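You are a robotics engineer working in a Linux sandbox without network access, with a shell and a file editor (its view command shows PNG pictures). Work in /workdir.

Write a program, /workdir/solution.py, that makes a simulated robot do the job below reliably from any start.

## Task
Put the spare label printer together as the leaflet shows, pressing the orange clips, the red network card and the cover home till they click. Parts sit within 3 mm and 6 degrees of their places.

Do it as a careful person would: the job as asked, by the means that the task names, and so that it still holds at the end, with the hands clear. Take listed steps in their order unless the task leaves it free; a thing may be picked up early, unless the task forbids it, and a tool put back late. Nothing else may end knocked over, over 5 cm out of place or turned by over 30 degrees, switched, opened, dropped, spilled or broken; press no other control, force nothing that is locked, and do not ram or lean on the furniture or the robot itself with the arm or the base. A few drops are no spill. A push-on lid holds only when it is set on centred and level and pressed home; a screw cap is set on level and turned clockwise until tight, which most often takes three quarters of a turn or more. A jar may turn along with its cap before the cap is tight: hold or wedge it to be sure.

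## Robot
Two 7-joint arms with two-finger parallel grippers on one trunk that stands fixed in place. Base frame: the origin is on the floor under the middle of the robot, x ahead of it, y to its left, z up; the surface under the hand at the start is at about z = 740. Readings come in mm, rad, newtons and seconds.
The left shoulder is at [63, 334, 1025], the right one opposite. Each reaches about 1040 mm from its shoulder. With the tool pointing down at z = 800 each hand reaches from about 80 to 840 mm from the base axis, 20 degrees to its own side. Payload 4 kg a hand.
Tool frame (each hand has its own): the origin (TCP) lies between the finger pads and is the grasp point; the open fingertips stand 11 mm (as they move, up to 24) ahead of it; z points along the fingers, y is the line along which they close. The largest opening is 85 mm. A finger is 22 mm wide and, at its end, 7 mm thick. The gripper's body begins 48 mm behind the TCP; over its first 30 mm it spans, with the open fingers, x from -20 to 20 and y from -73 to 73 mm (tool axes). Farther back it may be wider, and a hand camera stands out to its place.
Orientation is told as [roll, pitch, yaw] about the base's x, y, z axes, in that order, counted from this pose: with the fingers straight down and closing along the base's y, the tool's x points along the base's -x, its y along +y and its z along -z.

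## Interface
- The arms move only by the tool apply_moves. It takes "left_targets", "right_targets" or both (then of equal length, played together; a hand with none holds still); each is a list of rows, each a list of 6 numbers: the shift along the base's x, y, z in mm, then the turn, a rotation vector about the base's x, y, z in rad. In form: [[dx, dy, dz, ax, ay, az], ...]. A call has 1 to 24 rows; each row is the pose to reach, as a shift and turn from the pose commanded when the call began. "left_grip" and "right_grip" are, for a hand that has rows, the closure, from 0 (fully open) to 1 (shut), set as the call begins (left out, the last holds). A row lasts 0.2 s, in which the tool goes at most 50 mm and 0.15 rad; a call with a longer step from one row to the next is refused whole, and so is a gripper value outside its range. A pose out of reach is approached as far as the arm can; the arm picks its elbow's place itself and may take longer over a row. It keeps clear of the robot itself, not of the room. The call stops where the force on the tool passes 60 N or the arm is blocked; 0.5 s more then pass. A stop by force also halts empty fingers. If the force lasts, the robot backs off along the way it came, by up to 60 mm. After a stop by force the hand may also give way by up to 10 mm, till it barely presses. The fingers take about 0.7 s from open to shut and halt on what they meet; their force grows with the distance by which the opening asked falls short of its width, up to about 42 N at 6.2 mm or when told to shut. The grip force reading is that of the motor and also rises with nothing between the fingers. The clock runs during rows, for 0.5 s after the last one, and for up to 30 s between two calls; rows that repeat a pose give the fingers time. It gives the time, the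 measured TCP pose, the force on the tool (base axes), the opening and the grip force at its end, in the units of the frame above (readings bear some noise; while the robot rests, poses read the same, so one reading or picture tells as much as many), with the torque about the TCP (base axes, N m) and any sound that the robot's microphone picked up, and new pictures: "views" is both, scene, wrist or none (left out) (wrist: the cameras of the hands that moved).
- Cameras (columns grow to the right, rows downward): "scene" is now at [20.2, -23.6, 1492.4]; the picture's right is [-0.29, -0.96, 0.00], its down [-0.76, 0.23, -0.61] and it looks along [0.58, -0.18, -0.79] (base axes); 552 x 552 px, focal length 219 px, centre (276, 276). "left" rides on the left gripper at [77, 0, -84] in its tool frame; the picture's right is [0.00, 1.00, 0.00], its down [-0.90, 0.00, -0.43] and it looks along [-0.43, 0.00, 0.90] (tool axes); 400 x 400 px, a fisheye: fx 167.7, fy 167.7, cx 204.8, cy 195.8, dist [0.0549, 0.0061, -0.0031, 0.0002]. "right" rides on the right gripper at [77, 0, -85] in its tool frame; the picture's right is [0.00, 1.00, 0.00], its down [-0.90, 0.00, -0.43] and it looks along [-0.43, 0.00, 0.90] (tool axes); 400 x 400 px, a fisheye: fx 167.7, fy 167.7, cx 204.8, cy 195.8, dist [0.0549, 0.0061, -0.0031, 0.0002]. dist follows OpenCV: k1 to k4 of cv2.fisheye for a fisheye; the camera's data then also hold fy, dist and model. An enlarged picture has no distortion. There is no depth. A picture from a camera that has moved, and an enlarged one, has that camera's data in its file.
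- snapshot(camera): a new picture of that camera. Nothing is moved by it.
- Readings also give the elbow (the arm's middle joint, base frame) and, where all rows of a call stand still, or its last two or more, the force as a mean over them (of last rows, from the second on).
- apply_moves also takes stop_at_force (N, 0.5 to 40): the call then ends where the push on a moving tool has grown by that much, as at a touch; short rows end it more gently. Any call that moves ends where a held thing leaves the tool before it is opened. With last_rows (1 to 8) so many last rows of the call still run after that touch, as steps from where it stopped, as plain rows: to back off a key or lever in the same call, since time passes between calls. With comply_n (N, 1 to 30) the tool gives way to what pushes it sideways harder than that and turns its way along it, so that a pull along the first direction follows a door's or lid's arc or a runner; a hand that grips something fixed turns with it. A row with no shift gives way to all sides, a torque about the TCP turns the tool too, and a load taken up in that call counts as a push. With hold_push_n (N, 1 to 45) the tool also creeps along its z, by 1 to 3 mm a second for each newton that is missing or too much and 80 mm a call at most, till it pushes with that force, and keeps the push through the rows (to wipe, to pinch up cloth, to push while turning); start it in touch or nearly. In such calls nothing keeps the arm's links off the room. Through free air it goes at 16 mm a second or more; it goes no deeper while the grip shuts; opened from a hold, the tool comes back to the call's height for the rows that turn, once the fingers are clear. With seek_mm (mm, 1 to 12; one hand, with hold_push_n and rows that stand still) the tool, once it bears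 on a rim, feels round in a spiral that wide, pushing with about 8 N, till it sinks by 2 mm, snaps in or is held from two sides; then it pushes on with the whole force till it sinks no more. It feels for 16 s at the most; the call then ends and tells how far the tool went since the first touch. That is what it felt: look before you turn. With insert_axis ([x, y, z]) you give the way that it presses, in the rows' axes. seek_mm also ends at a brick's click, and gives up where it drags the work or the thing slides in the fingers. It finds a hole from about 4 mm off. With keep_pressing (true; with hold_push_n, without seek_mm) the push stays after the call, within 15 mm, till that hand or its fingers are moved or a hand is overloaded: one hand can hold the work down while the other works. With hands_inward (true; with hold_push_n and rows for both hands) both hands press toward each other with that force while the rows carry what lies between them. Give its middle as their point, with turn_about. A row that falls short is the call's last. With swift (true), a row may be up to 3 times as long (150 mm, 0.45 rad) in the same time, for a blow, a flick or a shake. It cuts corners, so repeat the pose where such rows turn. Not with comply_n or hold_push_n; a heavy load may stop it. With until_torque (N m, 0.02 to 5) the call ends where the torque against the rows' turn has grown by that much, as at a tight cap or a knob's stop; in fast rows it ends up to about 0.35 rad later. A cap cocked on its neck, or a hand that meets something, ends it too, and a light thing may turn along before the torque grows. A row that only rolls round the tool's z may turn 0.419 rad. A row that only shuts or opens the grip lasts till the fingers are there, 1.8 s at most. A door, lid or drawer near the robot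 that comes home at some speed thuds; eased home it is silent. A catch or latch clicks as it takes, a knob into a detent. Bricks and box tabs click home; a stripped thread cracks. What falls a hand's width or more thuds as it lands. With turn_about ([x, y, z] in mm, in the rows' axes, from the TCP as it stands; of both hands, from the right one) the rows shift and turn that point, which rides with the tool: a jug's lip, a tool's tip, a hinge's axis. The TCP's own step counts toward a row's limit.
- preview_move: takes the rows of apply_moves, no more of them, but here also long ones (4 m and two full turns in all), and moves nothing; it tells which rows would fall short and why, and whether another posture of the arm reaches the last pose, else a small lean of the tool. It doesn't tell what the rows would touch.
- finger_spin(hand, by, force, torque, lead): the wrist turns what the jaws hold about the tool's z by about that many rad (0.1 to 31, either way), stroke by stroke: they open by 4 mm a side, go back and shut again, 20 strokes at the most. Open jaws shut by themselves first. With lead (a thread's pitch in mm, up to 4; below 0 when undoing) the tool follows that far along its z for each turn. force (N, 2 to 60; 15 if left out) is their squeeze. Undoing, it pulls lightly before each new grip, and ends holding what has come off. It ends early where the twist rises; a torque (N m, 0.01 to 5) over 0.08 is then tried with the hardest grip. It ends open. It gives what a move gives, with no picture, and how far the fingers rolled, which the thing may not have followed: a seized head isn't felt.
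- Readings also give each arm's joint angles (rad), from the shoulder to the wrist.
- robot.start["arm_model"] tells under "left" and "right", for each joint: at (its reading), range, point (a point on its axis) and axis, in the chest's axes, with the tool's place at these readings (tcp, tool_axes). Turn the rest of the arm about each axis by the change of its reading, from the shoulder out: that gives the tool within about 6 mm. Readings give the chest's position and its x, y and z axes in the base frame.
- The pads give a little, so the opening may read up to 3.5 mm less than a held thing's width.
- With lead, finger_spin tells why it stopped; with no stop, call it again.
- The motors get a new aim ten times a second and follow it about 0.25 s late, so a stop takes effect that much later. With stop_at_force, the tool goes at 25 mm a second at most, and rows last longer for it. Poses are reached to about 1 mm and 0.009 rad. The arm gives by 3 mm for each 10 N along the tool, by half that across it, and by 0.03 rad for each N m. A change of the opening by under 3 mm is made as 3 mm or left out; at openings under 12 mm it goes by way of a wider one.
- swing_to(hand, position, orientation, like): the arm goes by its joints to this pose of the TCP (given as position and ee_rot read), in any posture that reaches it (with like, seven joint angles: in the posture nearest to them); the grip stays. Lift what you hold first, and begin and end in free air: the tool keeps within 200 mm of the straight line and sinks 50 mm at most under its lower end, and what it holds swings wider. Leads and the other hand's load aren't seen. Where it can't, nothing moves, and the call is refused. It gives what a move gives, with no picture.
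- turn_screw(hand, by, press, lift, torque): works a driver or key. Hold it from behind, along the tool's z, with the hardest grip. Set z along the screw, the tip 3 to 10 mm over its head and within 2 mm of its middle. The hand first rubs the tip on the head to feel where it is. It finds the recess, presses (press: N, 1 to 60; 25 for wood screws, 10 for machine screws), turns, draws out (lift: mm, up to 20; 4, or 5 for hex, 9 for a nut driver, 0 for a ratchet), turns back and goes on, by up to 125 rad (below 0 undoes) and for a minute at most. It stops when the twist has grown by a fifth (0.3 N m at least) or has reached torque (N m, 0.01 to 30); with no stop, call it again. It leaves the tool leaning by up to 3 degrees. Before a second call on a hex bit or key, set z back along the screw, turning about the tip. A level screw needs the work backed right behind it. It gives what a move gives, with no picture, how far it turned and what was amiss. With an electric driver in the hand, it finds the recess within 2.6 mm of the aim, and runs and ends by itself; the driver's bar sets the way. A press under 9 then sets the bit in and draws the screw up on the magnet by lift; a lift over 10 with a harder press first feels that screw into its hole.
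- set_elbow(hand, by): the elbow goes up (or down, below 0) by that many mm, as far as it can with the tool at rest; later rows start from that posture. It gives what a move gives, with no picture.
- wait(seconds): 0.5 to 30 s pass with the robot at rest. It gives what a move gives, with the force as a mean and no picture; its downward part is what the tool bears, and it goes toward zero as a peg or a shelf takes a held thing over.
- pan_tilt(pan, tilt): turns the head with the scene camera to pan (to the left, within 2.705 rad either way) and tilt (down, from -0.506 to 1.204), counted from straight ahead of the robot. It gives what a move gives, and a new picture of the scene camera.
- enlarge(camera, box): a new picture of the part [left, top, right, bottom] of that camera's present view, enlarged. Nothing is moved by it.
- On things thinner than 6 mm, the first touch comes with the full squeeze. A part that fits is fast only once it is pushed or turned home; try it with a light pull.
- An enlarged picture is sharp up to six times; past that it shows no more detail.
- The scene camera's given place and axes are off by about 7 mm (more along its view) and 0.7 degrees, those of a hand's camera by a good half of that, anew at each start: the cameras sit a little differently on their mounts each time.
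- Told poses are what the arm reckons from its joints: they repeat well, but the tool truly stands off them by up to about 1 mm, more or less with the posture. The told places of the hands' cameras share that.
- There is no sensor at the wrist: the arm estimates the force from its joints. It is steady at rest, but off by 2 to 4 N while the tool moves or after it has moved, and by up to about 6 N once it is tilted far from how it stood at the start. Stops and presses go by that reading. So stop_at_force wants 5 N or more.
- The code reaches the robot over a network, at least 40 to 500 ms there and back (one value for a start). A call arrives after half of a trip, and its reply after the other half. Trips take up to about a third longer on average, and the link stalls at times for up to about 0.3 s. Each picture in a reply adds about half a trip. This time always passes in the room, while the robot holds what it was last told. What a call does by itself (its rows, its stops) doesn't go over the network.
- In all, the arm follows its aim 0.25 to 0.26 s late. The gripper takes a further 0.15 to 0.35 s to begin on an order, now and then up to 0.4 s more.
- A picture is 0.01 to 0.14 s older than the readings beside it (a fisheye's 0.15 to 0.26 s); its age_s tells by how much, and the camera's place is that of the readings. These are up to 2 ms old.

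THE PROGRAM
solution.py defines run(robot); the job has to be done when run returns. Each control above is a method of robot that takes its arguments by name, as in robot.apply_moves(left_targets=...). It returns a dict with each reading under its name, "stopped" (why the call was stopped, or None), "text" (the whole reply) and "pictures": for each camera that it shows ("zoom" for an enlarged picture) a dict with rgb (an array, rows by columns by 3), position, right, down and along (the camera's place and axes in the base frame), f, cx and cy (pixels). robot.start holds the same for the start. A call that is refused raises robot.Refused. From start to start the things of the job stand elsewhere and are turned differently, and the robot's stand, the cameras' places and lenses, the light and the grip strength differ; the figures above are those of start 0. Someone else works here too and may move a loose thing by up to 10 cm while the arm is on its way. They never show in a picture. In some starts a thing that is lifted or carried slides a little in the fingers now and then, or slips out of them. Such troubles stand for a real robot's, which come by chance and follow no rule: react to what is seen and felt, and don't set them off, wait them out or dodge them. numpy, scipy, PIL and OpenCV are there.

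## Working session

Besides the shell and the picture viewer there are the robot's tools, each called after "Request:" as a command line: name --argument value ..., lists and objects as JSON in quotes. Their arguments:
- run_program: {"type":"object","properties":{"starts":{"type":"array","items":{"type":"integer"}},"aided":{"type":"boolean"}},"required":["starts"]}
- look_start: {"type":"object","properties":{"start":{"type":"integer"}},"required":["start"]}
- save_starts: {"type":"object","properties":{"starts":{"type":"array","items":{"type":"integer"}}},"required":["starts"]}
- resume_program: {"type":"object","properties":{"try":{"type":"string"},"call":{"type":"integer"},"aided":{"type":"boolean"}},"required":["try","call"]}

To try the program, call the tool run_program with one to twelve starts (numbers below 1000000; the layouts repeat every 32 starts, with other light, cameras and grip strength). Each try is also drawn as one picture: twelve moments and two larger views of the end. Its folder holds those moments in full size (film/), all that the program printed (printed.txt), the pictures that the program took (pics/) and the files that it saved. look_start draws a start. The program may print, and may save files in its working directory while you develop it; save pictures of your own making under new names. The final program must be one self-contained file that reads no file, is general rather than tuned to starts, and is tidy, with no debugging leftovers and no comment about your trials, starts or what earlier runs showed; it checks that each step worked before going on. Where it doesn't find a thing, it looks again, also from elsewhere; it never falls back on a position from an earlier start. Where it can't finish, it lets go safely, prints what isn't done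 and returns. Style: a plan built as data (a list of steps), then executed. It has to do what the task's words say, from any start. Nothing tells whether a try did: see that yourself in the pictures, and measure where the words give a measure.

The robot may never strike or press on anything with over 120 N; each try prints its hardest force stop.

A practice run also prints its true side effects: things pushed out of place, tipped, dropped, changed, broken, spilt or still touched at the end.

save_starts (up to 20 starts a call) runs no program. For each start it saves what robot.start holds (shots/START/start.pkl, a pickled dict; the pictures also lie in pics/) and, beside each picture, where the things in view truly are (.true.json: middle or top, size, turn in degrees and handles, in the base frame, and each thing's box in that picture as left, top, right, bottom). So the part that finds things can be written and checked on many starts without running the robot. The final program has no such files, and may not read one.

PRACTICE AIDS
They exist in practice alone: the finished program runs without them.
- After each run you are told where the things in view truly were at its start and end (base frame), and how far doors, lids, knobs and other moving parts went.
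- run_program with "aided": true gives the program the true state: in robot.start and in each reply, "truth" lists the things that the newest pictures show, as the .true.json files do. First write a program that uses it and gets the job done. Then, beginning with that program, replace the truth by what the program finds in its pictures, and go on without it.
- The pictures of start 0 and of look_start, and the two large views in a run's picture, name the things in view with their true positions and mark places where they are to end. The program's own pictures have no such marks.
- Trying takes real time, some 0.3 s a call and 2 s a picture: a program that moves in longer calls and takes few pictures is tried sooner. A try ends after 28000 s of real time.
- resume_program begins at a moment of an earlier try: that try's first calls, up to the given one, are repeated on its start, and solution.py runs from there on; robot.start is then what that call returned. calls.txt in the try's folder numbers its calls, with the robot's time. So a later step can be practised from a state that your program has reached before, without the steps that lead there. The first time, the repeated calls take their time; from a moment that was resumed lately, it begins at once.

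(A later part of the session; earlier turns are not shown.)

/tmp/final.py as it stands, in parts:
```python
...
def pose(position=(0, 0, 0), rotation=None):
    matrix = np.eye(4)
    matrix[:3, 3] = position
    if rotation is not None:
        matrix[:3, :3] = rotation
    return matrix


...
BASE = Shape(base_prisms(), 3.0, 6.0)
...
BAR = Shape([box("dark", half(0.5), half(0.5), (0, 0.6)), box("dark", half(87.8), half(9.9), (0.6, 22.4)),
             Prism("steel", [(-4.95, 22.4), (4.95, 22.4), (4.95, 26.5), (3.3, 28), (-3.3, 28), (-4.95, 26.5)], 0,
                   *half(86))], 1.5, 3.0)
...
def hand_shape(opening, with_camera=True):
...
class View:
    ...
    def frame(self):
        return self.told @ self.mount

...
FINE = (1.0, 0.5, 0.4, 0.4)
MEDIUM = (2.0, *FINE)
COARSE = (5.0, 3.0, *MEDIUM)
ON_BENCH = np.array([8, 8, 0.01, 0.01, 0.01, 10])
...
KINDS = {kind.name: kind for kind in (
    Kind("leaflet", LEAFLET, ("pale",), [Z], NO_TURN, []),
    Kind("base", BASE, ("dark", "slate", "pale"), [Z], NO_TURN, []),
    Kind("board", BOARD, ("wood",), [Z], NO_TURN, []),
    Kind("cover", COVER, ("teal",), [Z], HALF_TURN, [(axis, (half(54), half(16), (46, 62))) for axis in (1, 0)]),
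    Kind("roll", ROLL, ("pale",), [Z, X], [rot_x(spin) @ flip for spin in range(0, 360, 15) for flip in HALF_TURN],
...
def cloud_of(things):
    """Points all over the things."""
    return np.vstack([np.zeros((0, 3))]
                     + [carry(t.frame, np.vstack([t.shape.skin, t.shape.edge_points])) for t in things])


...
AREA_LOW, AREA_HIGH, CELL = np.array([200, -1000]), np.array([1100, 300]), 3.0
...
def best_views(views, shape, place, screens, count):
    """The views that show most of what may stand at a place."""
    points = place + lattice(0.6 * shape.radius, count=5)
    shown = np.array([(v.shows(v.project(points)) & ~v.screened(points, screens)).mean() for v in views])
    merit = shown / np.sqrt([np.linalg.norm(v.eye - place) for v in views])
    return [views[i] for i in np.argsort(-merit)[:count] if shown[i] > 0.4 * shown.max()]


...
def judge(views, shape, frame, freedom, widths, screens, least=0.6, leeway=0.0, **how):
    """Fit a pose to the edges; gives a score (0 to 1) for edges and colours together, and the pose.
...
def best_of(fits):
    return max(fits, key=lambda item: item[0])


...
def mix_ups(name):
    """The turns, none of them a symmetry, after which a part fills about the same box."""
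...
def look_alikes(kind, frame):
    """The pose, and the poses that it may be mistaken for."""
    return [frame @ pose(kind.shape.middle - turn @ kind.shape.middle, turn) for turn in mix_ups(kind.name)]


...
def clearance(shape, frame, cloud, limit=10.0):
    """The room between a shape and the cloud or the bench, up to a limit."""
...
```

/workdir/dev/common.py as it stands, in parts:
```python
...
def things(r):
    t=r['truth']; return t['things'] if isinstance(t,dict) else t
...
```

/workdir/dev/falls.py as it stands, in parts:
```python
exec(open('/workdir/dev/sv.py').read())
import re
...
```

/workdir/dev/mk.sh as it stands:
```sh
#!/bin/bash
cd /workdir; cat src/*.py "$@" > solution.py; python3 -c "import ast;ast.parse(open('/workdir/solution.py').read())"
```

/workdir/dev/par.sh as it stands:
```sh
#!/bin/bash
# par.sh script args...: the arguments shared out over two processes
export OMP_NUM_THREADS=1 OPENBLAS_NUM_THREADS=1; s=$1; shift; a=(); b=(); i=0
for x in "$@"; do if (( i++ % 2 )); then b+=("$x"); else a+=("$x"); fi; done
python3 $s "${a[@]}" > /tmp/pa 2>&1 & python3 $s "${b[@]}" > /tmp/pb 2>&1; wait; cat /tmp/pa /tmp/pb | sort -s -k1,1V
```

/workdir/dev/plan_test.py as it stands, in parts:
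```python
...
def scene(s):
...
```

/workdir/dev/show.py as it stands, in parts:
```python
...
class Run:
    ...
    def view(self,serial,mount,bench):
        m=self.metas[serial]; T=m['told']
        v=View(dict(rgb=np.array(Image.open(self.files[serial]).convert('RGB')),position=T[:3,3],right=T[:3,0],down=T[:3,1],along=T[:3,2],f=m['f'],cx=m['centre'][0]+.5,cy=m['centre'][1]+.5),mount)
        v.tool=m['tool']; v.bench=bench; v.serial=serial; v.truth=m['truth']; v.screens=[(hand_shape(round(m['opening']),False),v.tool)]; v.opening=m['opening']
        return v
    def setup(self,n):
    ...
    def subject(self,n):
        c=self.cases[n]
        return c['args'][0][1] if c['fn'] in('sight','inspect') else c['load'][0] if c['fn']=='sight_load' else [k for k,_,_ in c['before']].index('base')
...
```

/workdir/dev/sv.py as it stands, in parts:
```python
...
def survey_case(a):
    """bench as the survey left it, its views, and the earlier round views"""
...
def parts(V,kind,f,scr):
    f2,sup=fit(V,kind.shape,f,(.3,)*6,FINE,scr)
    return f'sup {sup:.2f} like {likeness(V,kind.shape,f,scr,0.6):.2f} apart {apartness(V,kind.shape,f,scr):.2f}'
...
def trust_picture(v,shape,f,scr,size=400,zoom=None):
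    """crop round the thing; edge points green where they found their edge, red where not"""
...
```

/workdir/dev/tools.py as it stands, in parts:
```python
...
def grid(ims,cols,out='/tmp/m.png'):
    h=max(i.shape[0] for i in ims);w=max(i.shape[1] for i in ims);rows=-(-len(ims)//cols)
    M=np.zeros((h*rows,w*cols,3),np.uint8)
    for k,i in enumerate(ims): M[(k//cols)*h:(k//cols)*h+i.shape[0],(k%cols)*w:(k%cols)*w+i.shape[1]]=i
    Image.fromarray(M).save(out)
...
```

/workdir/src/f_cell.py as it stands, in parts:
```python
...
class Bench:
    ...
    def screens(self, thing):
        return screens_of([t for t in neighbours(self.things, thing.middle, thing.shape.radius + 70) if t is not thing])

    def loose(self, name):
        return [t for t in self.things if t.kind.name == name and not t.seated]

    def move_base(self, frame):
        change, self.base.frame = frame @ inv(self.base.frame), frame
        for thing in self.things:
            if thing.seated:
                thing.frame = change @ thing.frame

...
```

```bash
cd /workdir; grep -n "pop" -B16 -A10 runs/023_start47/log.txt | cut -c1-150; grep -n " pop\|pop" runs/023_start47/calls.txt | head -3; head -3 runs/023_start47/calls.txt | cut -c1-300
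```

```text
39-   16 calibrate base 0.61 d [0.0, 0.1, -0.0] a [-0.0, 0.0, -0.0]
40-      find clip [0.54, 0.23, 0.08]
41-      find clip [0.54, 0.48, 0.08]
42-   16 audit 0.62 roller 0.62 d [0.2, 0.3, -0.2] a [1.3, 0.2, -0.1]
43-   16 survey: [('clip', [560, -646, 748], [-0.0, -0.0, 1.0]), ('clip', [646, -254, 766], [-0.0, 1.0, 0.0])] 14 14052
44-left clip direct right 2.3 20.0 (38, 30)
45-   17 sight clip 0.80 d [-0.2, 0.4, -0.0] a [0.0, 0.0, -0.6]
46-   18 sight clip 0.77 d [0.1, 0.1, -0.0] a [0.0, -0.0, 0.0]
47-   19 load 0.68 0.69 0.81 clip 0.68 d [0.0, -0.4, 0.0] a [-0.0, 0.1, 0.2]
48-   20 load 0.74 0.76 0.83 clip 0.74 d [0.1, 0.1, 0.0] a [-0.0, 0.1, 0.3]
49-   21 base base 0.75 d [-0.1, -0.3, 0.0] a [0.0, 0.0, 0.0]
50-   22 load 0.74 0.79 0.83 clip 0.74 d [0.2, 0.0, -0.0] a [-0.0, 0.1, 0.2]
51-   23 base base 0.73 d [0.0, 0.2, 0.0] a [-0.0, 0.0, -0.0]
52-   23 in clip 0.00 d [-0.2, 0.1, 1.0] a [-0.1, 0.2, 0.0]
53-      ! apply_moves 564.4 snap None
54-   23 pressed snap clip 0.00 d [-0.5, 0.7, 0.3] a [0.5, 0.1, -0.1]
55:      ! apply_moves 566.5 pop None
56-   24 round base 0.63 d [-0.0, 0.2, -0.0] a [-0.0, 0.0, 0.0]
57-   24 check 0.58 clip 0.57 d [-0.1, 0.2, 0.5] a [-0.0, -1.3, 0.2]
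58-right clip via right 24.4 20.0 (27, 30)
59-   25 sight clip 0.71 d [0.2, -0.2, 0.4] a [-0.0, -2.3, -0.0]
60-   26 sight clip 0.71 d [0.0, -0.2, -0.2] a [-0.0, 0.5, 0.0]
61-   27 load 0.75 0.74 0.75 clip 0.75 d [-0.1, 0.2, 0.1] a [-0.0, -0.2, 0.1]
62-   28 load 0.68 0.70 0.72 clip 0.68 d [0.1, -0.2, 0.1] a [0.0, -0.3, 0.0]
63-      ! apply_moves 645.9 None stopped in row 4 (right hand): the held thing left the tool; the commanded pose is now the measured one
64-right clip: the clip slipped out of the fingers
65-   29 calibrate base 0.61 d [-0.0, 0.1, 0.0] a [0.0, 0.0, -0.0]
1 7.2 s swing_to
2 15.2 s swing_to
3 17.3 s apply_moves
```

```bash
cd /workdir; grep -n "blocked" -B8 -A4 runs/023_start41/log.txt | cut -c1-190;  grep -n "did not get" -B8 -A2 runs/023_start40/log.txt | cut -c1-190
```

```text
75-   34 survey: [('clip', [568, -449, 748], [-0.0, 0.0, -1.0])] 14 21372
76-right clip via right 21.4 20.0 (27, 30)
77-   35 sight clip 0.72 d [0.4, -0.2, 0.0] a [-0.0, -0.0, 0.7]
78-   36 sight clip 0.68 d [-0.2, -0.1, 0.0] a [-0.0, -0.0, -0.1]
79-   37 load 0.64 0.64 0.69 clip 0.64 d [-0.1, -0.7, 0.1] a [0.0, 0.3, 0.0]
80-   38 load 0.69 0.71 0.74 clip 0.69 d [-0.1, 0.2, -0.2] a [-0.0, 0.2, 0.0]
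81-   38 down clip 0.00 d [0.4, 0.3, 0.2] a [-0.3, -0.3, 0.1]
82-right clip via right 7.2 20.0 (38, 30)
83:      ! apply_moves 783.1 None stopped in row 24 (right hand): the arm was blocked (upper arm on something outside); the commanded pose is now the measured one
84:right clip: the right hand did not get there (stopped in row 24 (right hand): the arm was blocked (upper arm on something outside); the commanded pose is now the measured one)
85-   39 calibrate base 0.59 d [-0.0, -0.1, -0.0] a [0.0, 0.0, -0.0]
86-      find clip [0.21, 0.06]
87-      find clip [0.45, 0.06]
88-   39 audit 0.69 roller 0.68 d [-0.1, 0.8, 0.6] a [3.2, 0.7, -0.0]
94-   50 calibrate base 0.64 d [-0.1, 0.1, -0.0] a [0.0, 0.0, 0.0]
95-      find head [0.64]
96-   50 audit 0.80 roller 0.80 d [0.0, 0.4, 0.8] a [5.0, -0.3, 0.2]
97-   50 survey: [('head', [708, 41, 751], [0.0, -0.0, 1.0])] 14 22326
98-print head direct right 5.4 16.0 (34, 26)
99-   51 sight head 0.83 d [0.3, 0.4, -0.0] a [-0.0, -0.0, 0.1]
100-   52 sight head 0.80 d [0.1, -0.1, -0.0] a [-0.0, -0.0, -0.0]
101-   53 load 0.63 0.64 0.67 head 0.63 d [0.0, -0.3, -0.0] a [0.0, -0.2, 0.0]
102:print head: the right hand did not get there (None)
103-   53 down head 0.00 d [-0.2, 0.1, 0.2] a [-0.1, 0.0, -0.2]
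104-   54 calibrate base 0.64 d [0.1, -0.1, -0.0] a [0.0, 0.0, -0.0]
```

```bash
cd /workdir; grep -n "56[0-9]\.[0-9] s" runs/023_start47/calls.txt; ls runs/023_start41/film runs/023_start41/pics | head -30; cat start0/pics/000_scene.json | head -30; python3 - <<'E'
import json
print([ (t['name'],t.get('centre'),t.get('size')) for t in json.load(open('/workdir/shots/9/pics/000_scene.true.json'))] if 1 else '')
E
```

```text
328:328 561.4 s apply_moves
329:329 564.4 s apply_moves
330:330 566.5 s apply_moves
331:331 568.5 s apply_moves
332:332 569.8 s apply_moves
898:898 1562.6 s apply_moves
899:899 1563.7 s wait
900:900 1563.8 s enlarge
1473:1473 2561.2 s apply_moves
1474:1474 2562.4 s apply_moves
1475:1475 2563.4 s apply_moves
1476:1476 2564.6 s wait
1477:1477 2564.7 s enlarge
1478:1478 2567.9 s apply_moves
1479:1479 2569.0 s wait
1480:1480 2569.1 s enlarge
runs/023_start41/film:
00_0s.png
01_41s.png
02_65s.png
03_167s.png
04_239s.png
05_296s.png
06_439s.png
07_546s.png
08_751s.png
09_1048s.png
10_1194s.png
11_1389s.png

runs/023_start41/pics:
000_left.json
000_left.png
000_right.json
000_right.png
000_scene.json
000_scene.png
007_zoom.json
007_zoom.png
008_zoom.json
008_zoom.png
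012_zoom.json
012_zoom.png
013_zoom.json
013_zoom.png
017_zoom.json
{"position": [20.2, -23.6, 1492.4], "right": [-0.2946, -0.9556, 0.0], "down": [-0.7562, 0.2331, -0.6114], "along": [0.5842, -0.1801, -0.7913], "f": 219.0, "cx": 276.0, "cy": 276.0, "age_s": 0.045}Traceback (most recent call last):
  File "<stdin>", line 2, in <module>
TypeError: string indices must be integers, not 'str'
```

View /workdir/runs/023_start41/film.png

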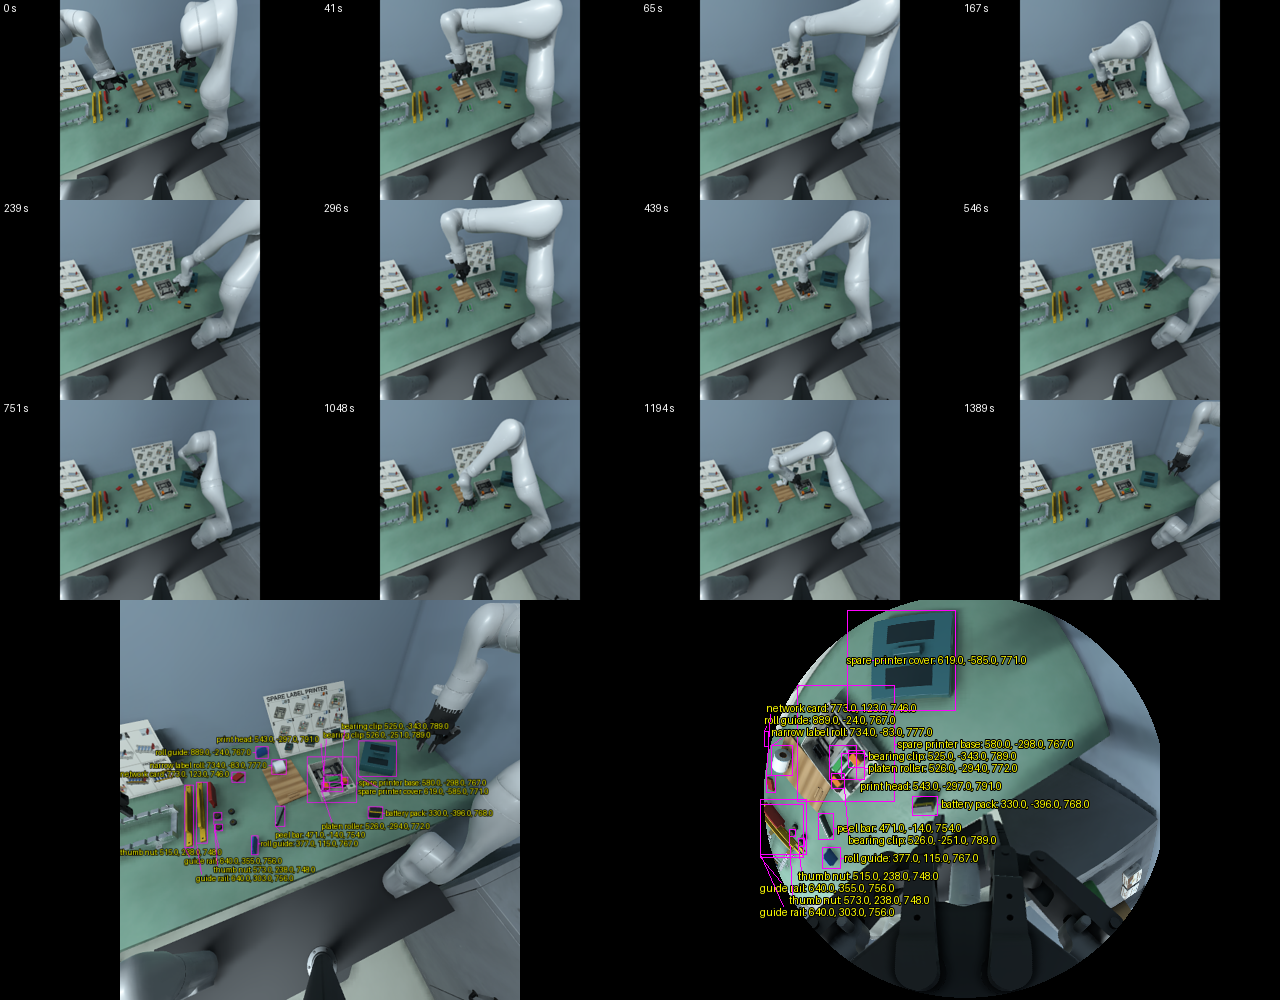

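```bash
cd /workdir; grep -n " 7[6-8][0-9]\.[0-9] s" runs/023_start41/calls.txt; cat > solution.py <<'E'
import numpy as np
def run(robot):
    s=robot.start
    print({k:v for k,v in s.items() if k.startswith('right') or k in('stopped','t')})
    for pan,tilt in ((-1.2,0.5),(-1.9,0.5),(1.5,0.5)):
        robot.pan_tilt(pan=pan,tilt=tilt)
E
```

```text
443:443 760.5 s apply_moves
444:444 762.9 s apply_moves
445:445 766.2 s apply_moves
446:446 767.3 s apply_moves
447:447 769.2 s apply_moves
448:448 770.6 s apply_moves
449:449 776.9 s apply_moves
450:450 783.1 s apply_moves
451:451 784.7 s wait
452:452 786.2 s wait
```

Request:
resume_program --try "023_start41" --call 450

```text
start 41: the program ran to its end; ended at 790 s after 3 calls; force stops 0; side effects: none; picture: runs/024_start41/film.png
truly, at the start (base frame, mm): spare printer base middle [579.0, -298.0, 767.0], turned -91.0 degrees; platen roller middle [559.0, -100.0, 757.0], turned 6.0 degrees; print head middle [447.0, -94.0, 751.0], turned 175.0 degrees; peel bar middle [471.0, -14.0, 754.0], turned -34.0 degrees; narrow label roll middle [734.0, -83.0, 777.0], turned 6.0 degrees; roll guide middle [377.0, 115.0, 767.0], turned 72.0 degrees; roll guide middle [889.0, -24.0, 767.0], turned 15.0 degrees; battery pack middle [330.0, -396.0, 768.0], turned 153.0 degrees; bearing clip middle [462.0, -574.0, 748.0], turned -132.0 degrees; bearing clip middle [402.0, -361.0, 748.0], turned 113.0 degrees; network card middle [773.0, 123.0, 746.0], turned -55.0 degrees; spare printer cover middle [619.0, -585.0, 771.0], turned -127.0 degrees; thumb nut middle [515.0, 178.0, 748.0], turned 90.0 degrees; thumb nut middle [573.0, 178.0, 748.0], turned 90.0 degrees; thumb nut middle [515.0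, 238.0, 748.0], turned 90.0 degrees; thumb nut middle [573.0, 238.0, 748.0], turned 90.0 degrees
truly, at the end (base frame, mm): spare printer base middle [579.0, -298.0, 767.0], turned -91.0 degrees; platen roller middle [526.0, -294.0, 772.0], turned -1.0 degrees; print head middle [447.0, -94.0, 751.0], turned 175.0 degrees; peel bar middle [471.0, -14.0, 754.0], turned -34.0 degrees; narrow label roll middle [734.0, -83.0, 777.0], turned 6.0 degrees; roll guide middle [377.0, 115.0, 767.0], turned 72.0 degrees; roll guide middle [889.0, -24.0, 767.0], turned 15.0 degrees; battery pack middle [330.0, -396.0, 768.0], turned 153.0 degrees; bearing clip middle [526.0, -251.0, 789.0], turned -90.0 degrees; bearing clip middle [351.0, -730.0, 754.0], turned -60.0 degrees; network card middle [773.0, 123.0, 746.0], turned -55.0 degrees; spare printer cover middle [619.0, -585.0, 771.0], turned -127.0 degrees; thumb nut middle [515.0, 238.0, 748.0], turned 90.0 degrees; guide rail middle [640.0, 355.0, 756.0], turned 0.0 degrees; thumb nut middle [573.0, 238.0, 748.0], turned 90.0 degrees; guide rail middle [640.0, 303.0, 756.0], turned 0.0 degrees
{'stopped': 'stopped in row 24 (right hand): the arm was blocked (upper arm on something outside); the commanded pose is now the measured one', 't': 783.1, 'right_position': [291.7, -768.6, 854.4], 'right_ee_rot': [-0.038, 0.717, -2.681], 'right_wrist_force': [-0.8, -0.5, 0.1], 'right_moment': [0.03, -0.27, 0.03], 'right_opening': 29.9, 'right_grasp_force': 0.0, 'right_joint angles': [-1.951, 1.086, -0.956, 1.463, 0.127, 1.061, 1.681], 'right_elbow': [-84.0, -669.8, 1226.0], "right joints allow a turn about the tool's z of": [5.585, -2.094]}
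```

```bash
cd /workdir; ls runs/024_start41/pics; python3 - <<'E'
import glob,cv2,numpy as np
fs=sorted(glob.glob('/workdir/runs/024_start41/pics/*scene.png'))[-3:]
cv2.imwrite('/tmp/m.png',np.hstack([cv2.imread(f) for f in fs]))
E
```

```text
494_scene.json
494_scene.png
495_scene.json
495_scene.png
496_scene.json
496_scene.png
```

View /tmp/m.png

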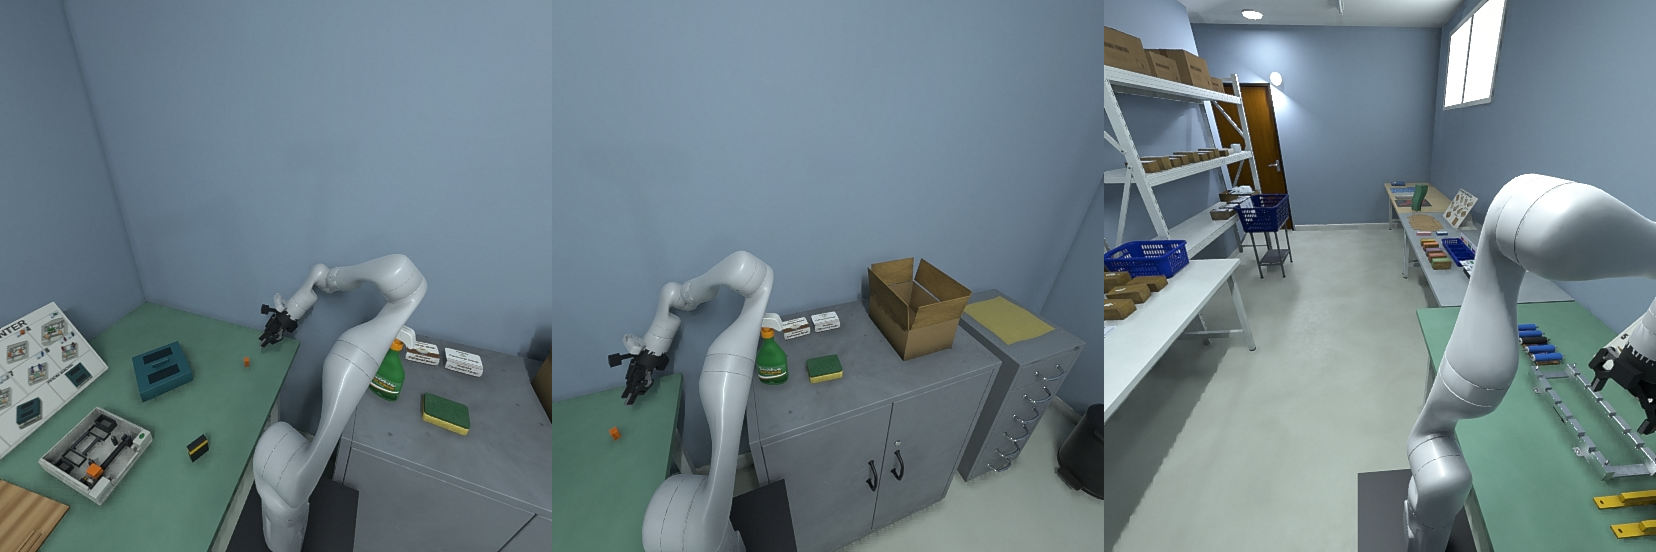

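```bash
cd /workdir; export OMP_NUM_THREADS=1; python3 - <<'E'
__name__='x'; exec(open('/workdir/dev/show.py').read())
r=Run('023_start40'); c=r.cases[53]; s=c['views'][0]['serial']; print(s, r.files[s]); print(c['views'][0]['tool'].round(2))
L=[l for l in open(r.dir+'/calls.txt')]
k=[i for i,l in enumerate(L) if 'enlarge' in l][s]
print(''.join(L[k-1:k+10]))
E
```

```text
154 /workdir/runs/023_start40/pics/578_zoom.png
[[-2.000e-01 -9.800e-01  5.000e-02  7.125e+02]
 [-9.500e-01  2.000e-01  2.500e-01  3.340e+01]
 [-2.600e-01  0.000e+00 -9.700e-01  8.262e+02]
 [ 0.000e+00  0.000e+00  0.000e+00  1.000e+00]]
530 971.8 s wait
531 971.9 s enlarge
532 978.0 s apply_moves
533 982.1 s apply_moves
534 983.8 s wait
535 989.7 s apply_moves
536 992.0 s apply_moves
537 994.6 s apply_moves
538 998.0 s apply_moves
539 999.2 s apply_moves
540 1001.1 s apply_moves
```

```bash
cd /workdir; cat > solution.py <<'E'
import numpy as np
def run(robot):
    s=robot.start
    print(s['text'][:900])
    for by in (300,300):
        r=robot.set_elbow(hand='right',by=by)
        print(r['text'][:250], r['right_joint angles'], r['right_elbow'], r['right_position'], r['t'])
E
```

```text
(no output)
```

Request:
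resume_program --try "023_start40" --call 533

```text
start 40: the program ran to its end; ended at 984 s after 2 calls; force stops 0; side effects: spare head is still touched; picture: runs/025_start40/film.png
truly, at the start (base frame, mm): spare printer base middle [659.0, -316.0, 767.0], turned -3.0 degrees; platen roller middle [552.0, -95.0, 757.0], turned -4.0 degrees; print head middle [685.0, -13.0, 757.0], turned -99.0 degrees; peel bar middle [462.0, -138.0, 754.0], turned 124.0 degrees; narrow label roll middle [727.0, -109.0, 777.0], turned -4.0 degrees; roll guide middle [294.0, -36.0, 767.0], turned 174.0 degrees; roll guide middle [494.0, 43.0, 767.0], turned -163.0 degrees; battery pack middle [462.0, -315.0, 768.0], turned -12.0 degrees; bearing clip middle [522.0, -436.0, 748.0], turned 144.0 degrees; bearing clip middle [534.0, -343.0, 748.0], turned 173.0 degrees; network card middle [713.0, 111.0, 746.0], turned 26.0 degrees; spare printer cover middle [533.0, -697.0, 771.0], turned 113.0 degrees; thumb nut middle [515.0, 178.0, 748.0], turned 90.0 degrees; thumb nut middle [573.0, 178.0, 748.0], turned 90.0 degrees; thumb nut middle [515.0, 238.0, 748.0], turned 90.0 degrees; parts board middle [653.0, -104.0, 746.0], turned -94.0 degrees
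truly, at the end (base frame, mm): spare printer base middle [658.0, -317.0, 767.0], turned -3.0 degrees; platen roller middle [653.0, -371.0, 772.0], turned 87.0 degrees; print head middle [609.0, -305.0, 846.0], turned 17.0 degrees; peel bar middle [462.0, -138.0, 754.0], turned 124.0 degrees; narrow label roll middle [727.0, -109.0, 777.0], turned -4.0 degrees; roll guide middle [294.0, -36.0, 767.0], turned 174.0 degrees; roll guide middle [494.0, 43.0, 767.0], turned -163.0 degrees; battery pack middle [462.0, -315.0, 768.0], turned -13.0 degrees; bearing clip middle [609.0, -369.0, 789.0], turned -3.0 degrees; bearing clip middle [701.0, -374.0, 789.0], turned -3.0 degrees; network card middle [713.0, 111.0, 746.0], turned 26.0 degrees; spare printer cover middle [533.0, -697.0, 771.0], turned 113.0 degrees; parts board middle [653.0, -104.0, 746.0], turned -94.0 degrees; leaflet middle [901.0, -306.0, 873.0], turned -89.0 degrees; thumb nut middle [515.0, 238.0, 748.0], turned 90.0 degrees; guide rail middle [640.0, 355.0, 756.0], turned 0.0 degrees
truly, parts that move: glue remover spray trigger turns from 0 (shut) to 20 (open) degrees: -0 at the start, -0 to -0 on the way, -0 at the end
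t: 982.1
left_position: [434.2, 396.2, 1050.0]
left_ee_rot: [0.001, -0.002, -2.965]
left_wrist_force: [-0.2, 0.4, 0.9]
left_moment: [-0.12, 0.02, -0.08]
left_opening: 85.2
left_grasp_force: 0.1
left_joint angles: [-0.134, 0.182, 0.058, 1.644, -0.012, 1.319, 0.016]
left_elbow: [134.9, 346.2, 1439.0]
right_position: [620.1, -294.6, 868.3]
right_ee_rot: [0.073, -0.546, -2.871]
right_wrist_force: [1.9, 0.0, 0.1]
right_moment: [-0.22, 0.27, -0.22]
right_opening: 16.0
right_grasp_force: 37.5
right_joint angles: [0.168, 1.265, 0.183, 0.367, 0.003, 2.039, 0.227]
right_elbow: [457.0, -268.0, 1150.0]
right hand out of reach, approached as far as the arm can: row 17 (row 17: joint 6 at its end (1 is at the shoulder); short by 26.0 mm and 0.0 rad)
right joints allow a turn about the tool's z of: [3.316, -2.793]
chest position: [0.0, 0.1, 1024.7]
chest axes: [[1.0, 0.0, 0.0], [0.0, 1.0, 0.0], [0.0, 0
t: 983.1
left_position: [434.2, 396.2, 1050.0]
left_ee_rot: [0.001, -0.002, -2.965]
left_wrist_force: [-0.2, 0.4, 0.8]
left_moment: [-0.11, 0.03, -0.06]
left_opening: 85.2
left_grasp_force: 0.1
left_joint angles: [-0.134, 0.182, 0.058, 1.644, -0.012, [0.168, 1.265, 0.183, 0.367, 0.005, 2.039, 0.227] [457.0, -268.0, 1150.0] [620.0, -294.6, 868.1] 983.1
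t: 984.0
left_position: [434.2, 396.2, 1050.0]
left_ee_rot: [0.001, -0.002, -2.965]
left_wrist_force: [-0.2, 0.4, 0.8]
left_moment: [-0.12, 0.01, -0.07]
left_opening: 85.2
left_grasp_force: 0.0
left_joint angles: [-0.134, 0.182, 0.058, 1.644, -0.012, [0.168, 1.265, 0.183, 0.367, 0.005, 2.039, 0.227] [457.0, -268.0, 1150.0] [620.0, -294.6, 868.1] 984.0
```

```bash
cd /workdir; export OMP_NUM_THREADS=1; python3 - <<'E'
import json,numpy as np
def g(f,px,z):
    c=json.load(open(f'/workdir/runs/024_start41/pics/{f}_scene.json')); d=np.array(c['along'])+np.array(c['right'])*(px[0]-c['cx'])/c['f']+np.array(c['down'])*(px[1]-c['cy'])/c['f']
    p=np.array(c['position']); return (p+d*(z-p[2])/d[2]).round()
print(g(494,(147,302),740),g(494,(298,343),740),g(494,(262,430),740))
print(g(495,(218,313),900),g(495,(313,300),900),g(495,(203,443),900),g(495,(220,380),900))
__name__='x'; exec(open('/workdir/dev/show.py').read())
for n in ('023_start41','023_start40','023_start35','023_start47','022_start13','022_start4','022_start10'):
    a=Run(n).cases[1]['area']; c=AREA_LOW+CELL*np.argwhere(a); print(n,c.min(0),c.max(0))
E
```

```text
[1022. -943.  740.] [ 206. -932.  740.] [ 196. -536.  740.]
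[-153. -977.  900.] [-540. -940.  900.] [ -48. -490.  900.] [-112. -654.  900.]
023_start41 [ 200. -913.] [1016.  296.]
023_start40 [ 200. -919.] [1025.  296.]
023_start35 [ 200. -973.] [1025.  296.]
023_start47 [ 305. -925.] [1097.  296.]
022_start13 [  200. -1000.] [1004.  296.]
022_start4 [ 254. -919.] [1064.  296.]
022_start10 [ 200. -916.] [1013.  296.]
```

```bash
cd /workdir; cat > solution.py <<'E'
import numpy as np
def run(robot):
    r=robot.start
    print(r['right_joint angles'], r['right_elbow'], r['right_position'],r['right_ee_rot'], r['t'])
    for by in (300,300):
        r=robot.set_elbow(hand='right',by=by)
        print([l for l in r['text'].split('\n') if 'elbow' in l and ':' not in l[:12]], r['stopped'], r['right_joint angles'], r['right_elbow'], r['right_position'],r['right_ee_rot'], r['t'])
E
```

```text
(no output)
```

Request:
resume_program --try "023_start41" --call 448

```text
start 41: the program ran to its end; ended at 773 s after 2 calls; force stops 0; side effects: none; picture: runs/026_start41/film.png
truly, at the start (base frame, mm): spare printer base middle [579.0, -298.0, 767.0], turned -91.0 degrees; platen roller middle [559.0, -100.0, 757.0], turned 6.0 degrees; print head middle [447.0, -94.0, 751.0], turned 175.0 degrees; peel bar middle [471.0, -14.0, 754.0], turned -34.0 degrees; narrow label roll middle [734.0, -83.0, 777.0], turned 6.0 degrees; roll guide middle [377.0, 115.0, 767.0], turned 72.0 degrees; roll guide middle [889.0, -24.0, 767.0], turned 15.0 degrees; battery pack middle [330.0, -396.0, 768.0], turned 153.0 degrees; bearing clip middle [462.0, -574.0, 748.0], turned -132.0 degrees; bearing clip middle [402.0, -361.0, 748.0], turned 113.0 degrees; network card middle [773.0, 123.0, 746.0], turned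 -55.0 degrees; spare printer cover middle [619.0, -585.0, 771.0], turned -127.0 degrees; thumb nut middle [515.0, 178.0, 748.0], turned 90.0 degrees; thumb nut middle [573.0, 178.0, 748.0], turned 90.0 degrees; thumb nut middle [515.0, 238.0, 748.0], turned 90.0 degrees; thumb nut middle [573.0, 238.0, 748.0], turned 90.0 degrees
truly, at the end (base frame, mm): spare printer base middle [579.0, -298.0, 767.0], turned -91.0 degrees; platen roller middle [526.0, -294.0, 772.0], turned -1.0 degrees; print head middle [447.0, -94.0, 751.0], turned 175.0 degrees; peel bar middle [471.0, -14.0, 754.0], turned -34.0 degrees; narrow label roll middle [734.0, -83.0, 777.0], turned 6.0 degrees; roll guide middle [377.0, 115.0, 767.0], turned 72.0 degrees; roll guide middle [889.0, -24.0, 767.0], turned 15.0 degrees; battery pack middle [330.0, -396.0, 768.0], turned 153.0 degrees; bearing clip middle [526.0, -251.0, 789.0], turned -90.0 degrees; bearing clip middle [351.0, -730.0, 754.0], turned -60.0 degrees; network card middle [773.0, 123.0, 746.0], turned -55.0 degrees; spare printer cover middle [619.0, -585.0, 771.0], turned -127.0 degrees; thumb nut middle [515.0, 238.0, 748.0], turned 90.0 degrees; guide rail middle [640.0, 355.0, 756.0], turned 0.0 degrees; thumb nut middle [573.0, 238.0, 748.0], turned 90.0 degrees; guide rail middle [640.0, 303.0, 756.0], turned 0.0 degrees
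[-0.154, 1.264, 0.494, 1.061, 0.347, 1.52, -2.285] [456.0, -397.8, 1149.0] [423.8, -686.7, 804.9] [-0.011, 1.039, 0.51] 770.6
[] None [-0.309, 1.229, 0.122, 1.049, 0.641, 1.616, -2.464] [436.1, -456.1, 1164.9] [423.8, -687.0, 805.1] [-0.011, 1.039, 0.51] 772.1
[] None [-0.309, 1.229, 0.124, 1.049, 0.641, 1.616, -2.463] [436.1, -456.1, 1164.9] [423.7, -686.9, 804.9] [-0.011, 1.039, 0.51] 773.0
```

```bash
cd /workdir; export OMP_NUM_THREADS=1; dev/mk.sh; grep -n "peel bar" -A2 runs/023_start41/log.txt | cut -c1-120 | head -30; cat > /tmp/t7.py <<'E'
exec(open('/workdir/dev/sv.py').read())
ims=[]
for a in sys.argv[1:]:
    name,n=a.split('.'); r=Run(name); c=r.cases[int(n)]; i=r.subject(int(n)); b,args=r.setup(int(n))
    v=r.view(c['views'][-1]['serial'],c['mount'],c['bench'])
    for k,f,_ in (c['before'][i],c['after'][i]):
        scr=b.screens(b.things[i]); ims.append(trust_picture(v,KINDS[k].shape,f,scr)); print(a,np.round(f[2],2),parts([v],KINDS[k],f,scr))
    ims.append(trust_picture(v,KINDS[k].shape,f,[(BASE,pose(v.eye-[0,0,8]))]))
grid(ims,3)
E
python3 /tmp/t7.py 023_start41.65 023_start41.66 023_start40.71
```

```text
132:peel bar direct right 2.0 10.0 (28, 20)
133-   64 sight bar 0.55 d [1.7, 0.3, -0.0] a [179.8, -0.2, -0.2]
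134:peel bar via right 17.7 10.0 (28, 20)
135-   65 sight bar 0.57 d [-1.6, 0.9, 0.0] a [-179.8, 0.5, 0.2]
136:peel bar direct right 2.0 10.0 (28, 20)
137-   66 sight bar 0.56 d [1.3, 0.8, -0.0] a [179.7, -0.5, -0.4]
138:peel bar via right 17.7 10.0 (28, 20)
139-   67 sight bar 0.58 d [-1.1, 0.6, 0.0] a [-179.7, 0.5, 0.4]
140:peel bar direct right 2.0 10.0 (28, 20)
141-   68 sight bar 0.56 d [1.1, 0.8, -0.0] a [179.7, -0.6, -0.2]
142:peel bar via right 17.7 10.0 (28, 20)
143-   69 sight bar 0.58 d [-1.3, 0.7, 0.0] a [-179.7, 0.5, 0.2]
144:peel bar direct right 2.0 10.0 (28, 20)
145-   70 sight bar 0.57 d [0.7, 0.7, -0.0] a [-0.0, 0.0, -0.3]
146-   71 sight bar 0.58 d [0.5, 0.1, -0.3] a [179.8, 0.1, -0.8]
147:peel bar via right 17.7 10.0 (28, 20)
148-   72 sight bar 0.48 d [-1.1, 0.3, -0.3] a [-179.8, -0.1, 0.8]
149:Not done: peel bar, label roll, left guide, right guide, network card, battery, cover
023_start41.65 [ -0.   0.  -1. 768.] sup 0.54 like 0.35 apart 0.92
023_start41.65 [ -0.  -0.   1. 740.] sup 0.64 like 0.96 apart 0.95
023_start41.66 [ -0.  -0.   1. 740.] sup 0.53 like 0.84 apart 0.95
023_start41.66 [ -0.   0.  -1. 768.] sup 0.76 like 0.84 apart 0.96
023_start40.71 [  1.    0.    0.  783.9] sup 0.50 like 0.44 apart 0.45
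023_start40.71 [  1.    0.    0.  783.9] sup 0.78 like 0.37 apart 0.46
```

View /tmp/o.png

```text
The path /tmp/o.png does not exist. Please provide a valid path.
```

```bash
cd /workdir; grep -n "def grid" -A10 dev/tools.py
```

```text
37:def grid(ims,cols,out='/tmp/m.png'):
38-    h=max(i.shape[0] for i in ims);w=max(i.shape[1] for i in ims);rows=-(-len(ims)//cols)
39-    M=np.zeros((h*rows,w*cols,3),np.uint8)
40-    for k,i in enumerate(ims): M[(k//cols)*h:(k//cols)*h+i.shape[0],(k%cols)*w:(k%cols)*w+i.shape[1]]=i
41-    Image.fromarray(M).save(out)
42-def ps(T): return f"{np.round(T[:3,3],2)} rot {np.round(Rotation.from_matrix(T[:3,:3]).as_euler('xyz',degrees=True),2)}"
43-def tri(V,F,obs):
44-    A=np.zeros((3,3));b=np.zeros(3);L=[]
45-    for n,px in obs.items():
46-        v=V[n];d=v.rays(np.array(px,float));P=np.eye(3)-np.outer(d,d);A+=P;b+=P@v.eye;L.append((P,v.eye))
47-    X=np.linalg.solve(A,b)
```

View /tmp/m.png

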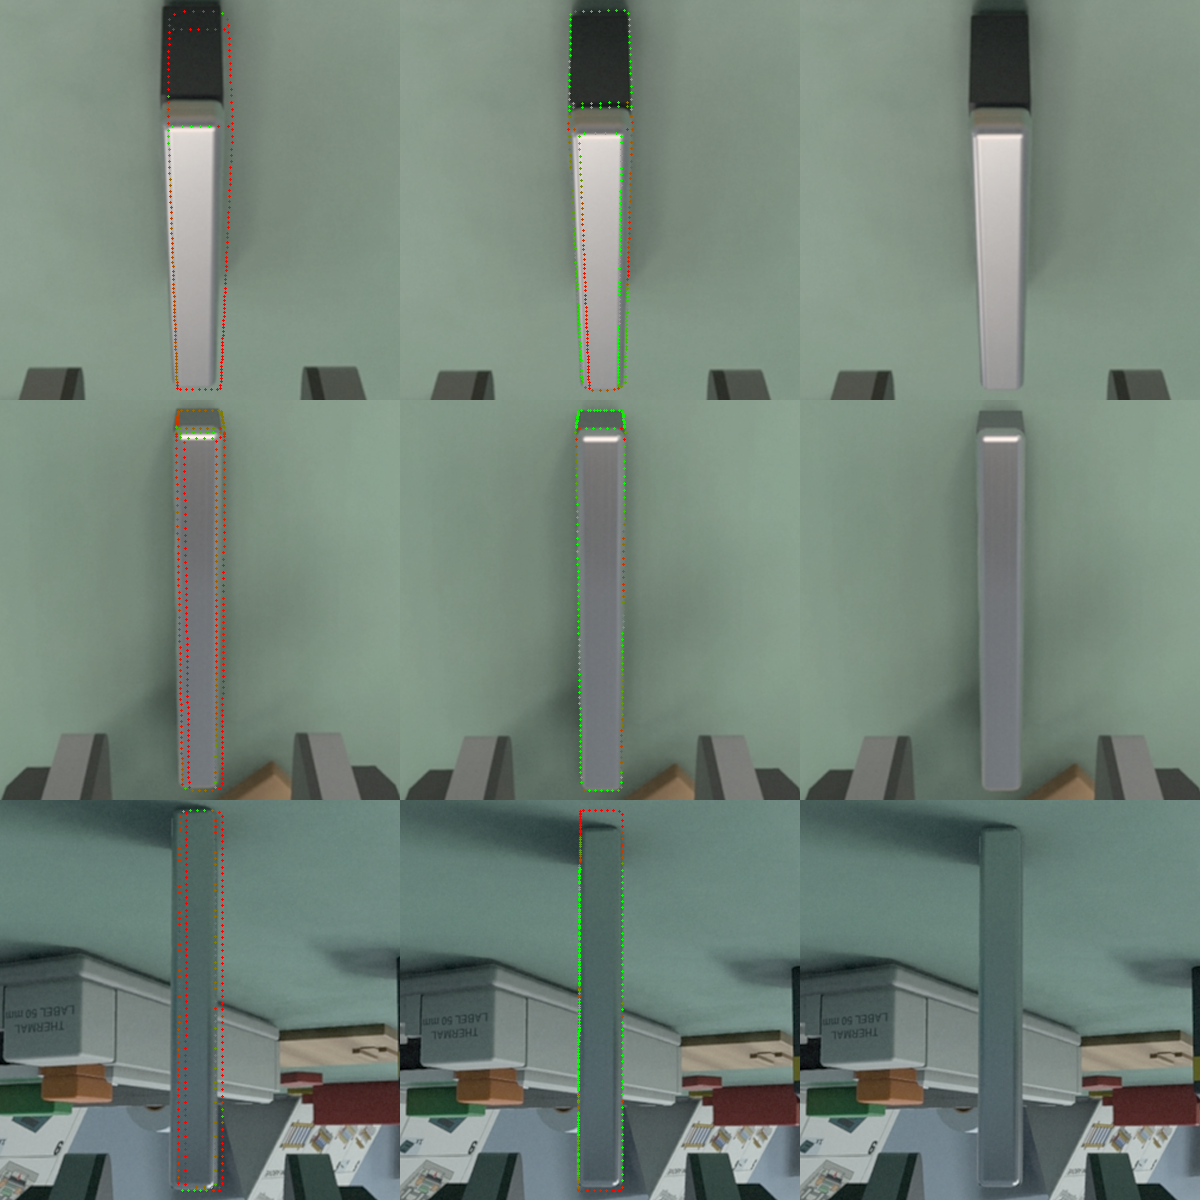

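```bash
cd /workdir; export OMP_NUM_THREADS=1 OPENBLAS_NUM_THREADS=1; cat > /tmp/t8.py <<'E'
exec(open('/workdir/dev/sv.py').read())
for name in sys.argv[1:]:
    r=Run(name); out=[]
    b,V,_,truth,_=survey_case(name+'.1'); lf=[t for t in b.things if t.kind.name=='leaflet']; cl=cloud_of(lf)
    rooms=[clearance(hand_shape(85),v.tool,cl,150) for v in V]; out.append(f'room survey {min(rooms[:28]):.0f} round {min(rooms[28:]):.0f}')
    th=b.loose('bar')[0]; scr=b.screens(th); W=best_views(V,BAR,th.middle,scr,4)
    out.append('survey '+' '.join(f'{best_of(judge(W,BAR,f,ON_BENCH,w,scr,leeway=.2) for w in (COARSE,MEDIUM))[0]:.2f}' for f in look_alikes(th.kind,th.frame)))
    for n,c in r.cases.items():
        if c['fn']=='inspect' and c['before'][r.subject(n)][0] in ('bar','battery','card') and not c['error']:
            b,args=r.setup(n); th=args[0]; th.frame=c['after'][r.subject(n)][1]; W=[r.view(m['serial'],c['mount'],c['bench']) for m in c['views']]; scr=b.screens(th)
            out.append(th.kind.name+' '+' '.join(f'{best_of(judge(W,th.shape,f,(1,)*6,w,scr,0.2,.2) for w in (FINE,MEDIUM))[0]:.2f}' for f in look_alikes(th.kind,th.frame)))
    print(name,' | '.join(out),flush=True)
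E
dev/par.sh /tmp/t8.py 020_start1 020_start3 020_start5 020_start6 020_start7 022_start4 022_start10 022_start11 022_start12 022_start13 022_start14 023_start47 023_start41 023_start40; python3 - <<'E'
exec(open('/workdir/dev/tools.py').read())
print({k:len(mix_ups(k)) for k in KINDS})
E
```

```text
020_start1 room survey 150 round 107 | survey 0.48 0.28 | bar 0.66 0.46 | card 0.65 0.55 | battery 0.68 0.60 0.34 0.37
020_start3 room survey 150 round 115 | survey 0.52 0.28 | bar 0.67 0.45 | card 0.66 0.55 | battery 0.68 0.57 0.33 0.37
020_start5 room survey 150 round 115 | survey 0.41 0.22 | bar 0.55 0.34 | card 0.58 0.50 | battery 0.57 0.56 0.30 0.32
020_start6 room survey 150 round 124 | survey 0.52 0.37 | bar 0.62 0.37 | card 0.76 0.63 | battery 0.60 0.59 0.32 0.36
020_start7 room survey 150 round 120 | survey 0.50 0.37 | bar 0.63 0.41 | card 0.61 0.50 | battery 0.62 0.56 0.34 0.38
022_start4 room survey 150 round 114 | survey 0.60 0.34 | bar 0.62 0.38 | card 0.66 0.54 | battery 0.64 0.57 0.36 0.33
022_start10 room survey 150 round 150 | survey 0.48 0.21 | bar 0.66 0.39 | card 0.61 0.52 | battery 0.67 0.53 0.32 0.33
022_start11 room survey 150 round 150 | survey 0.57 0.26 | bar 0.67 0.49 | card 0.65 0.54 | battery 0.72 0.56 0.34 0.37
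022_start12 room survey 150 round 150 | survey 0.52 0.32 | bar 0.61 0.60 | card 0.58 0.48 | battery 0.69 0.57 0.40 0.33
022_start13 room survey 150 round 110 | survey 0.43 0.33 | bar 0.60 0.48 | card 0.64 0.50 | battery 0.71 0.63 0.35 0.39
022_start14 room survey 150 round 150 | survey 0.46 0.30 | bar 0.57 0.55 | card 0.72 0.62 | battery 0.50 0.48 0.30 0.33
023_start40 room survey 150 round 92 | survey 0.46 0.21
023_start41 room survey 150 round 150 | survey 0.42 0.26
023_start47 room survey 150 round 150 | survey 0.45 0.18 | bar 0.64 0.40 | card 0.63 0.53 | battery 0.65 0.62 0.30 0.36
{'leaflet': 4, 'base': 4, 'board': 4, 'cover': 2, 'roll': 3, 'guide': 8, 'card': 2, 'head': 4, 'clip': 4, 'roller': 2, 'battery': 4, 'bar': 2}
```

```bash
cd /workdir; export OMP_NUM_THREADS=1 OPENBLAS_NUM_THREADS=1; cat > /tmp/t9.py <<'E'
exec(open('/workdir/dev/sv.py').read())
for name in sys.argv[1:]:
    r=Run(name); out=[]
    for n,c in r.cases.items():
        if c['fn']=='inspect' and not c['error']:
            b,args=r.setup(n); th=args[0]; b.move_base([f for k,f,_ in c['after'] if k=='base'][0]); th.frame=b.base.frame@args[1]; W=[r.view(m['serial'],c['mount'],c['bench']) for m in c['views']]; scr=b.screens(th)
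            s=[judge(W,th.shape,f,(1,)*6,FINE,scr,0.2,.4)[0] for f in look_alikes(th.kind,th.frame)]
            out.append(f'{th.kind.name[:4]} {s[0]:.2f}/{max(s[1:])/s[0]:.2f}')
    print(name[4:],' '.join(out),flush=True)
E
dev/par.sh /tmp/t9.py 020_start1 020_start3 020_start5 020_start6 020_start7 022_start4 022_start10 022_start11 022_start12 022_start13 022_start14 023_start47
```

```text
start1 roll 0.67/0.79 clip 0.57/0.68 clip 0.60/0.67 head 0.68/0.37 bar 0.66/0.77 roll 0.74/0.29 guid 0.76/0.71 guid 0.74/0.62 card 0.69/0.84 batt 0.69/0.87 cove 0.70/0.08
start3 roll 0.65/0.81 clip 0.64/0.71 clip 0.65/0.74 head 0.71/0.40 bar 0.68/0.74 roll 0.67/0.47 guid 0.79/0.67 guid 0.73/0.67 card 0.70/0.84 batt 0.70/0.86 cove 0.67/0.10
start4 roll 0.62/0.83 clip 0.66/0.79 clip 0.62/0.72 head 0.62/0.43 bar 0.62/0.70 roll 0.62/0.37 guid 0.76/0.68 guid 0.70/0.58 card 0.68/0.84 batt 0.65/0.95 cove 0.71/0.10
start5 roll 0.59/0.80 clip 0.58/0.80 clip 0.60/0.71 head 0.54/0.39 bar 0.56/0.70 roll 0.53/0.41 guid 0.65/0.74 guid 0.64/0.58 card 0.61/0.88 batt 0.58/1.00 cove 0.64/0.11
start6 roll 0.70/0.80 clip 0.61/0.69 clip 0.55/0.67 head 0.70/0.36 bar 0.62/0.69 roll 0.73/0.38 guid 0.72/0.67 guid 0.75/0.70 card 0.80/0.80 batt 0.63/0.99 cove 0.68/0.05
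start7 roll 0.66/0.82 clip 0.60/0.76 clip 0.66/0.68 head 0.69/0.35 bar 0.64/0.72 roll 0.66/0.47 guid 0.74/0.71 guid 0.78/0.62 card 0.64/0.81 batt 0.63/0.92 cove 0.73/0.10
start10 roll 0.64/0.81 clip 0.62/0.74 clip 0.63/0.76 head 0.70/0.42 bar 0.66/0.68 roll 0.66/0.47 guid 0.76/0.67 guid 0.78/0.62 card 0.64/0.86 batt 0.68/0.83 cove 0.71/0.06
start11 roll 0.68/0.81 clip 0.60/0.69 clip 0.66/0.78 head 0.73/0.40 bar 0.67/0.81 roll 0.70/0.50 guid 0.79/0.67 guid 0.78/0.68 card 0.67/0.85 batt 0.73/0.81 cove 0.72/0.05
start12 roll 0.69/0.78 clip 0.67/0.68 clip 0.57/0.72 head 0.72/0.43 bar 0.61/1.04 roll 0.60/0.62 guid 0.75/0.59 guid 0.82/0.57 card 0.60/0.85 batt 0.70/0.88 cove 0.71/0.06
start13 roll 0.67/0.77 clip 0.62/0.65 clip 0.57/0.76 head 0.75/0.33 bar 0.60/0.60 roll 0.84/0.30 guid 0.72/0.49 guid 0.66/0.53 card 0.67/0.80 batt 0.74/0.91 cove 0.72/0.10
start14 roll 0.69/0.84 clip 0.55/0.75 clip 0.63/0.63 head 0.75/0.29 bar 0.57/1.00 roll 0.80/0.34 guid 0.75/0.64 guid 0.76/0.62 card 0.74/0.86 batt 0.53/1.06 cove 0.69/0.15
start47 roll 0.63/0.82 clip 0.57/0.62 clip 0.61/0.72 head 0.70/0.36 bar 0.65/0.58 roll 0.75/0.39 guid 0.68/0.71 guid 0.79/0.67 card 0.66/0.86 batt 0.67/0.97 cove 0.71/0.04
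```

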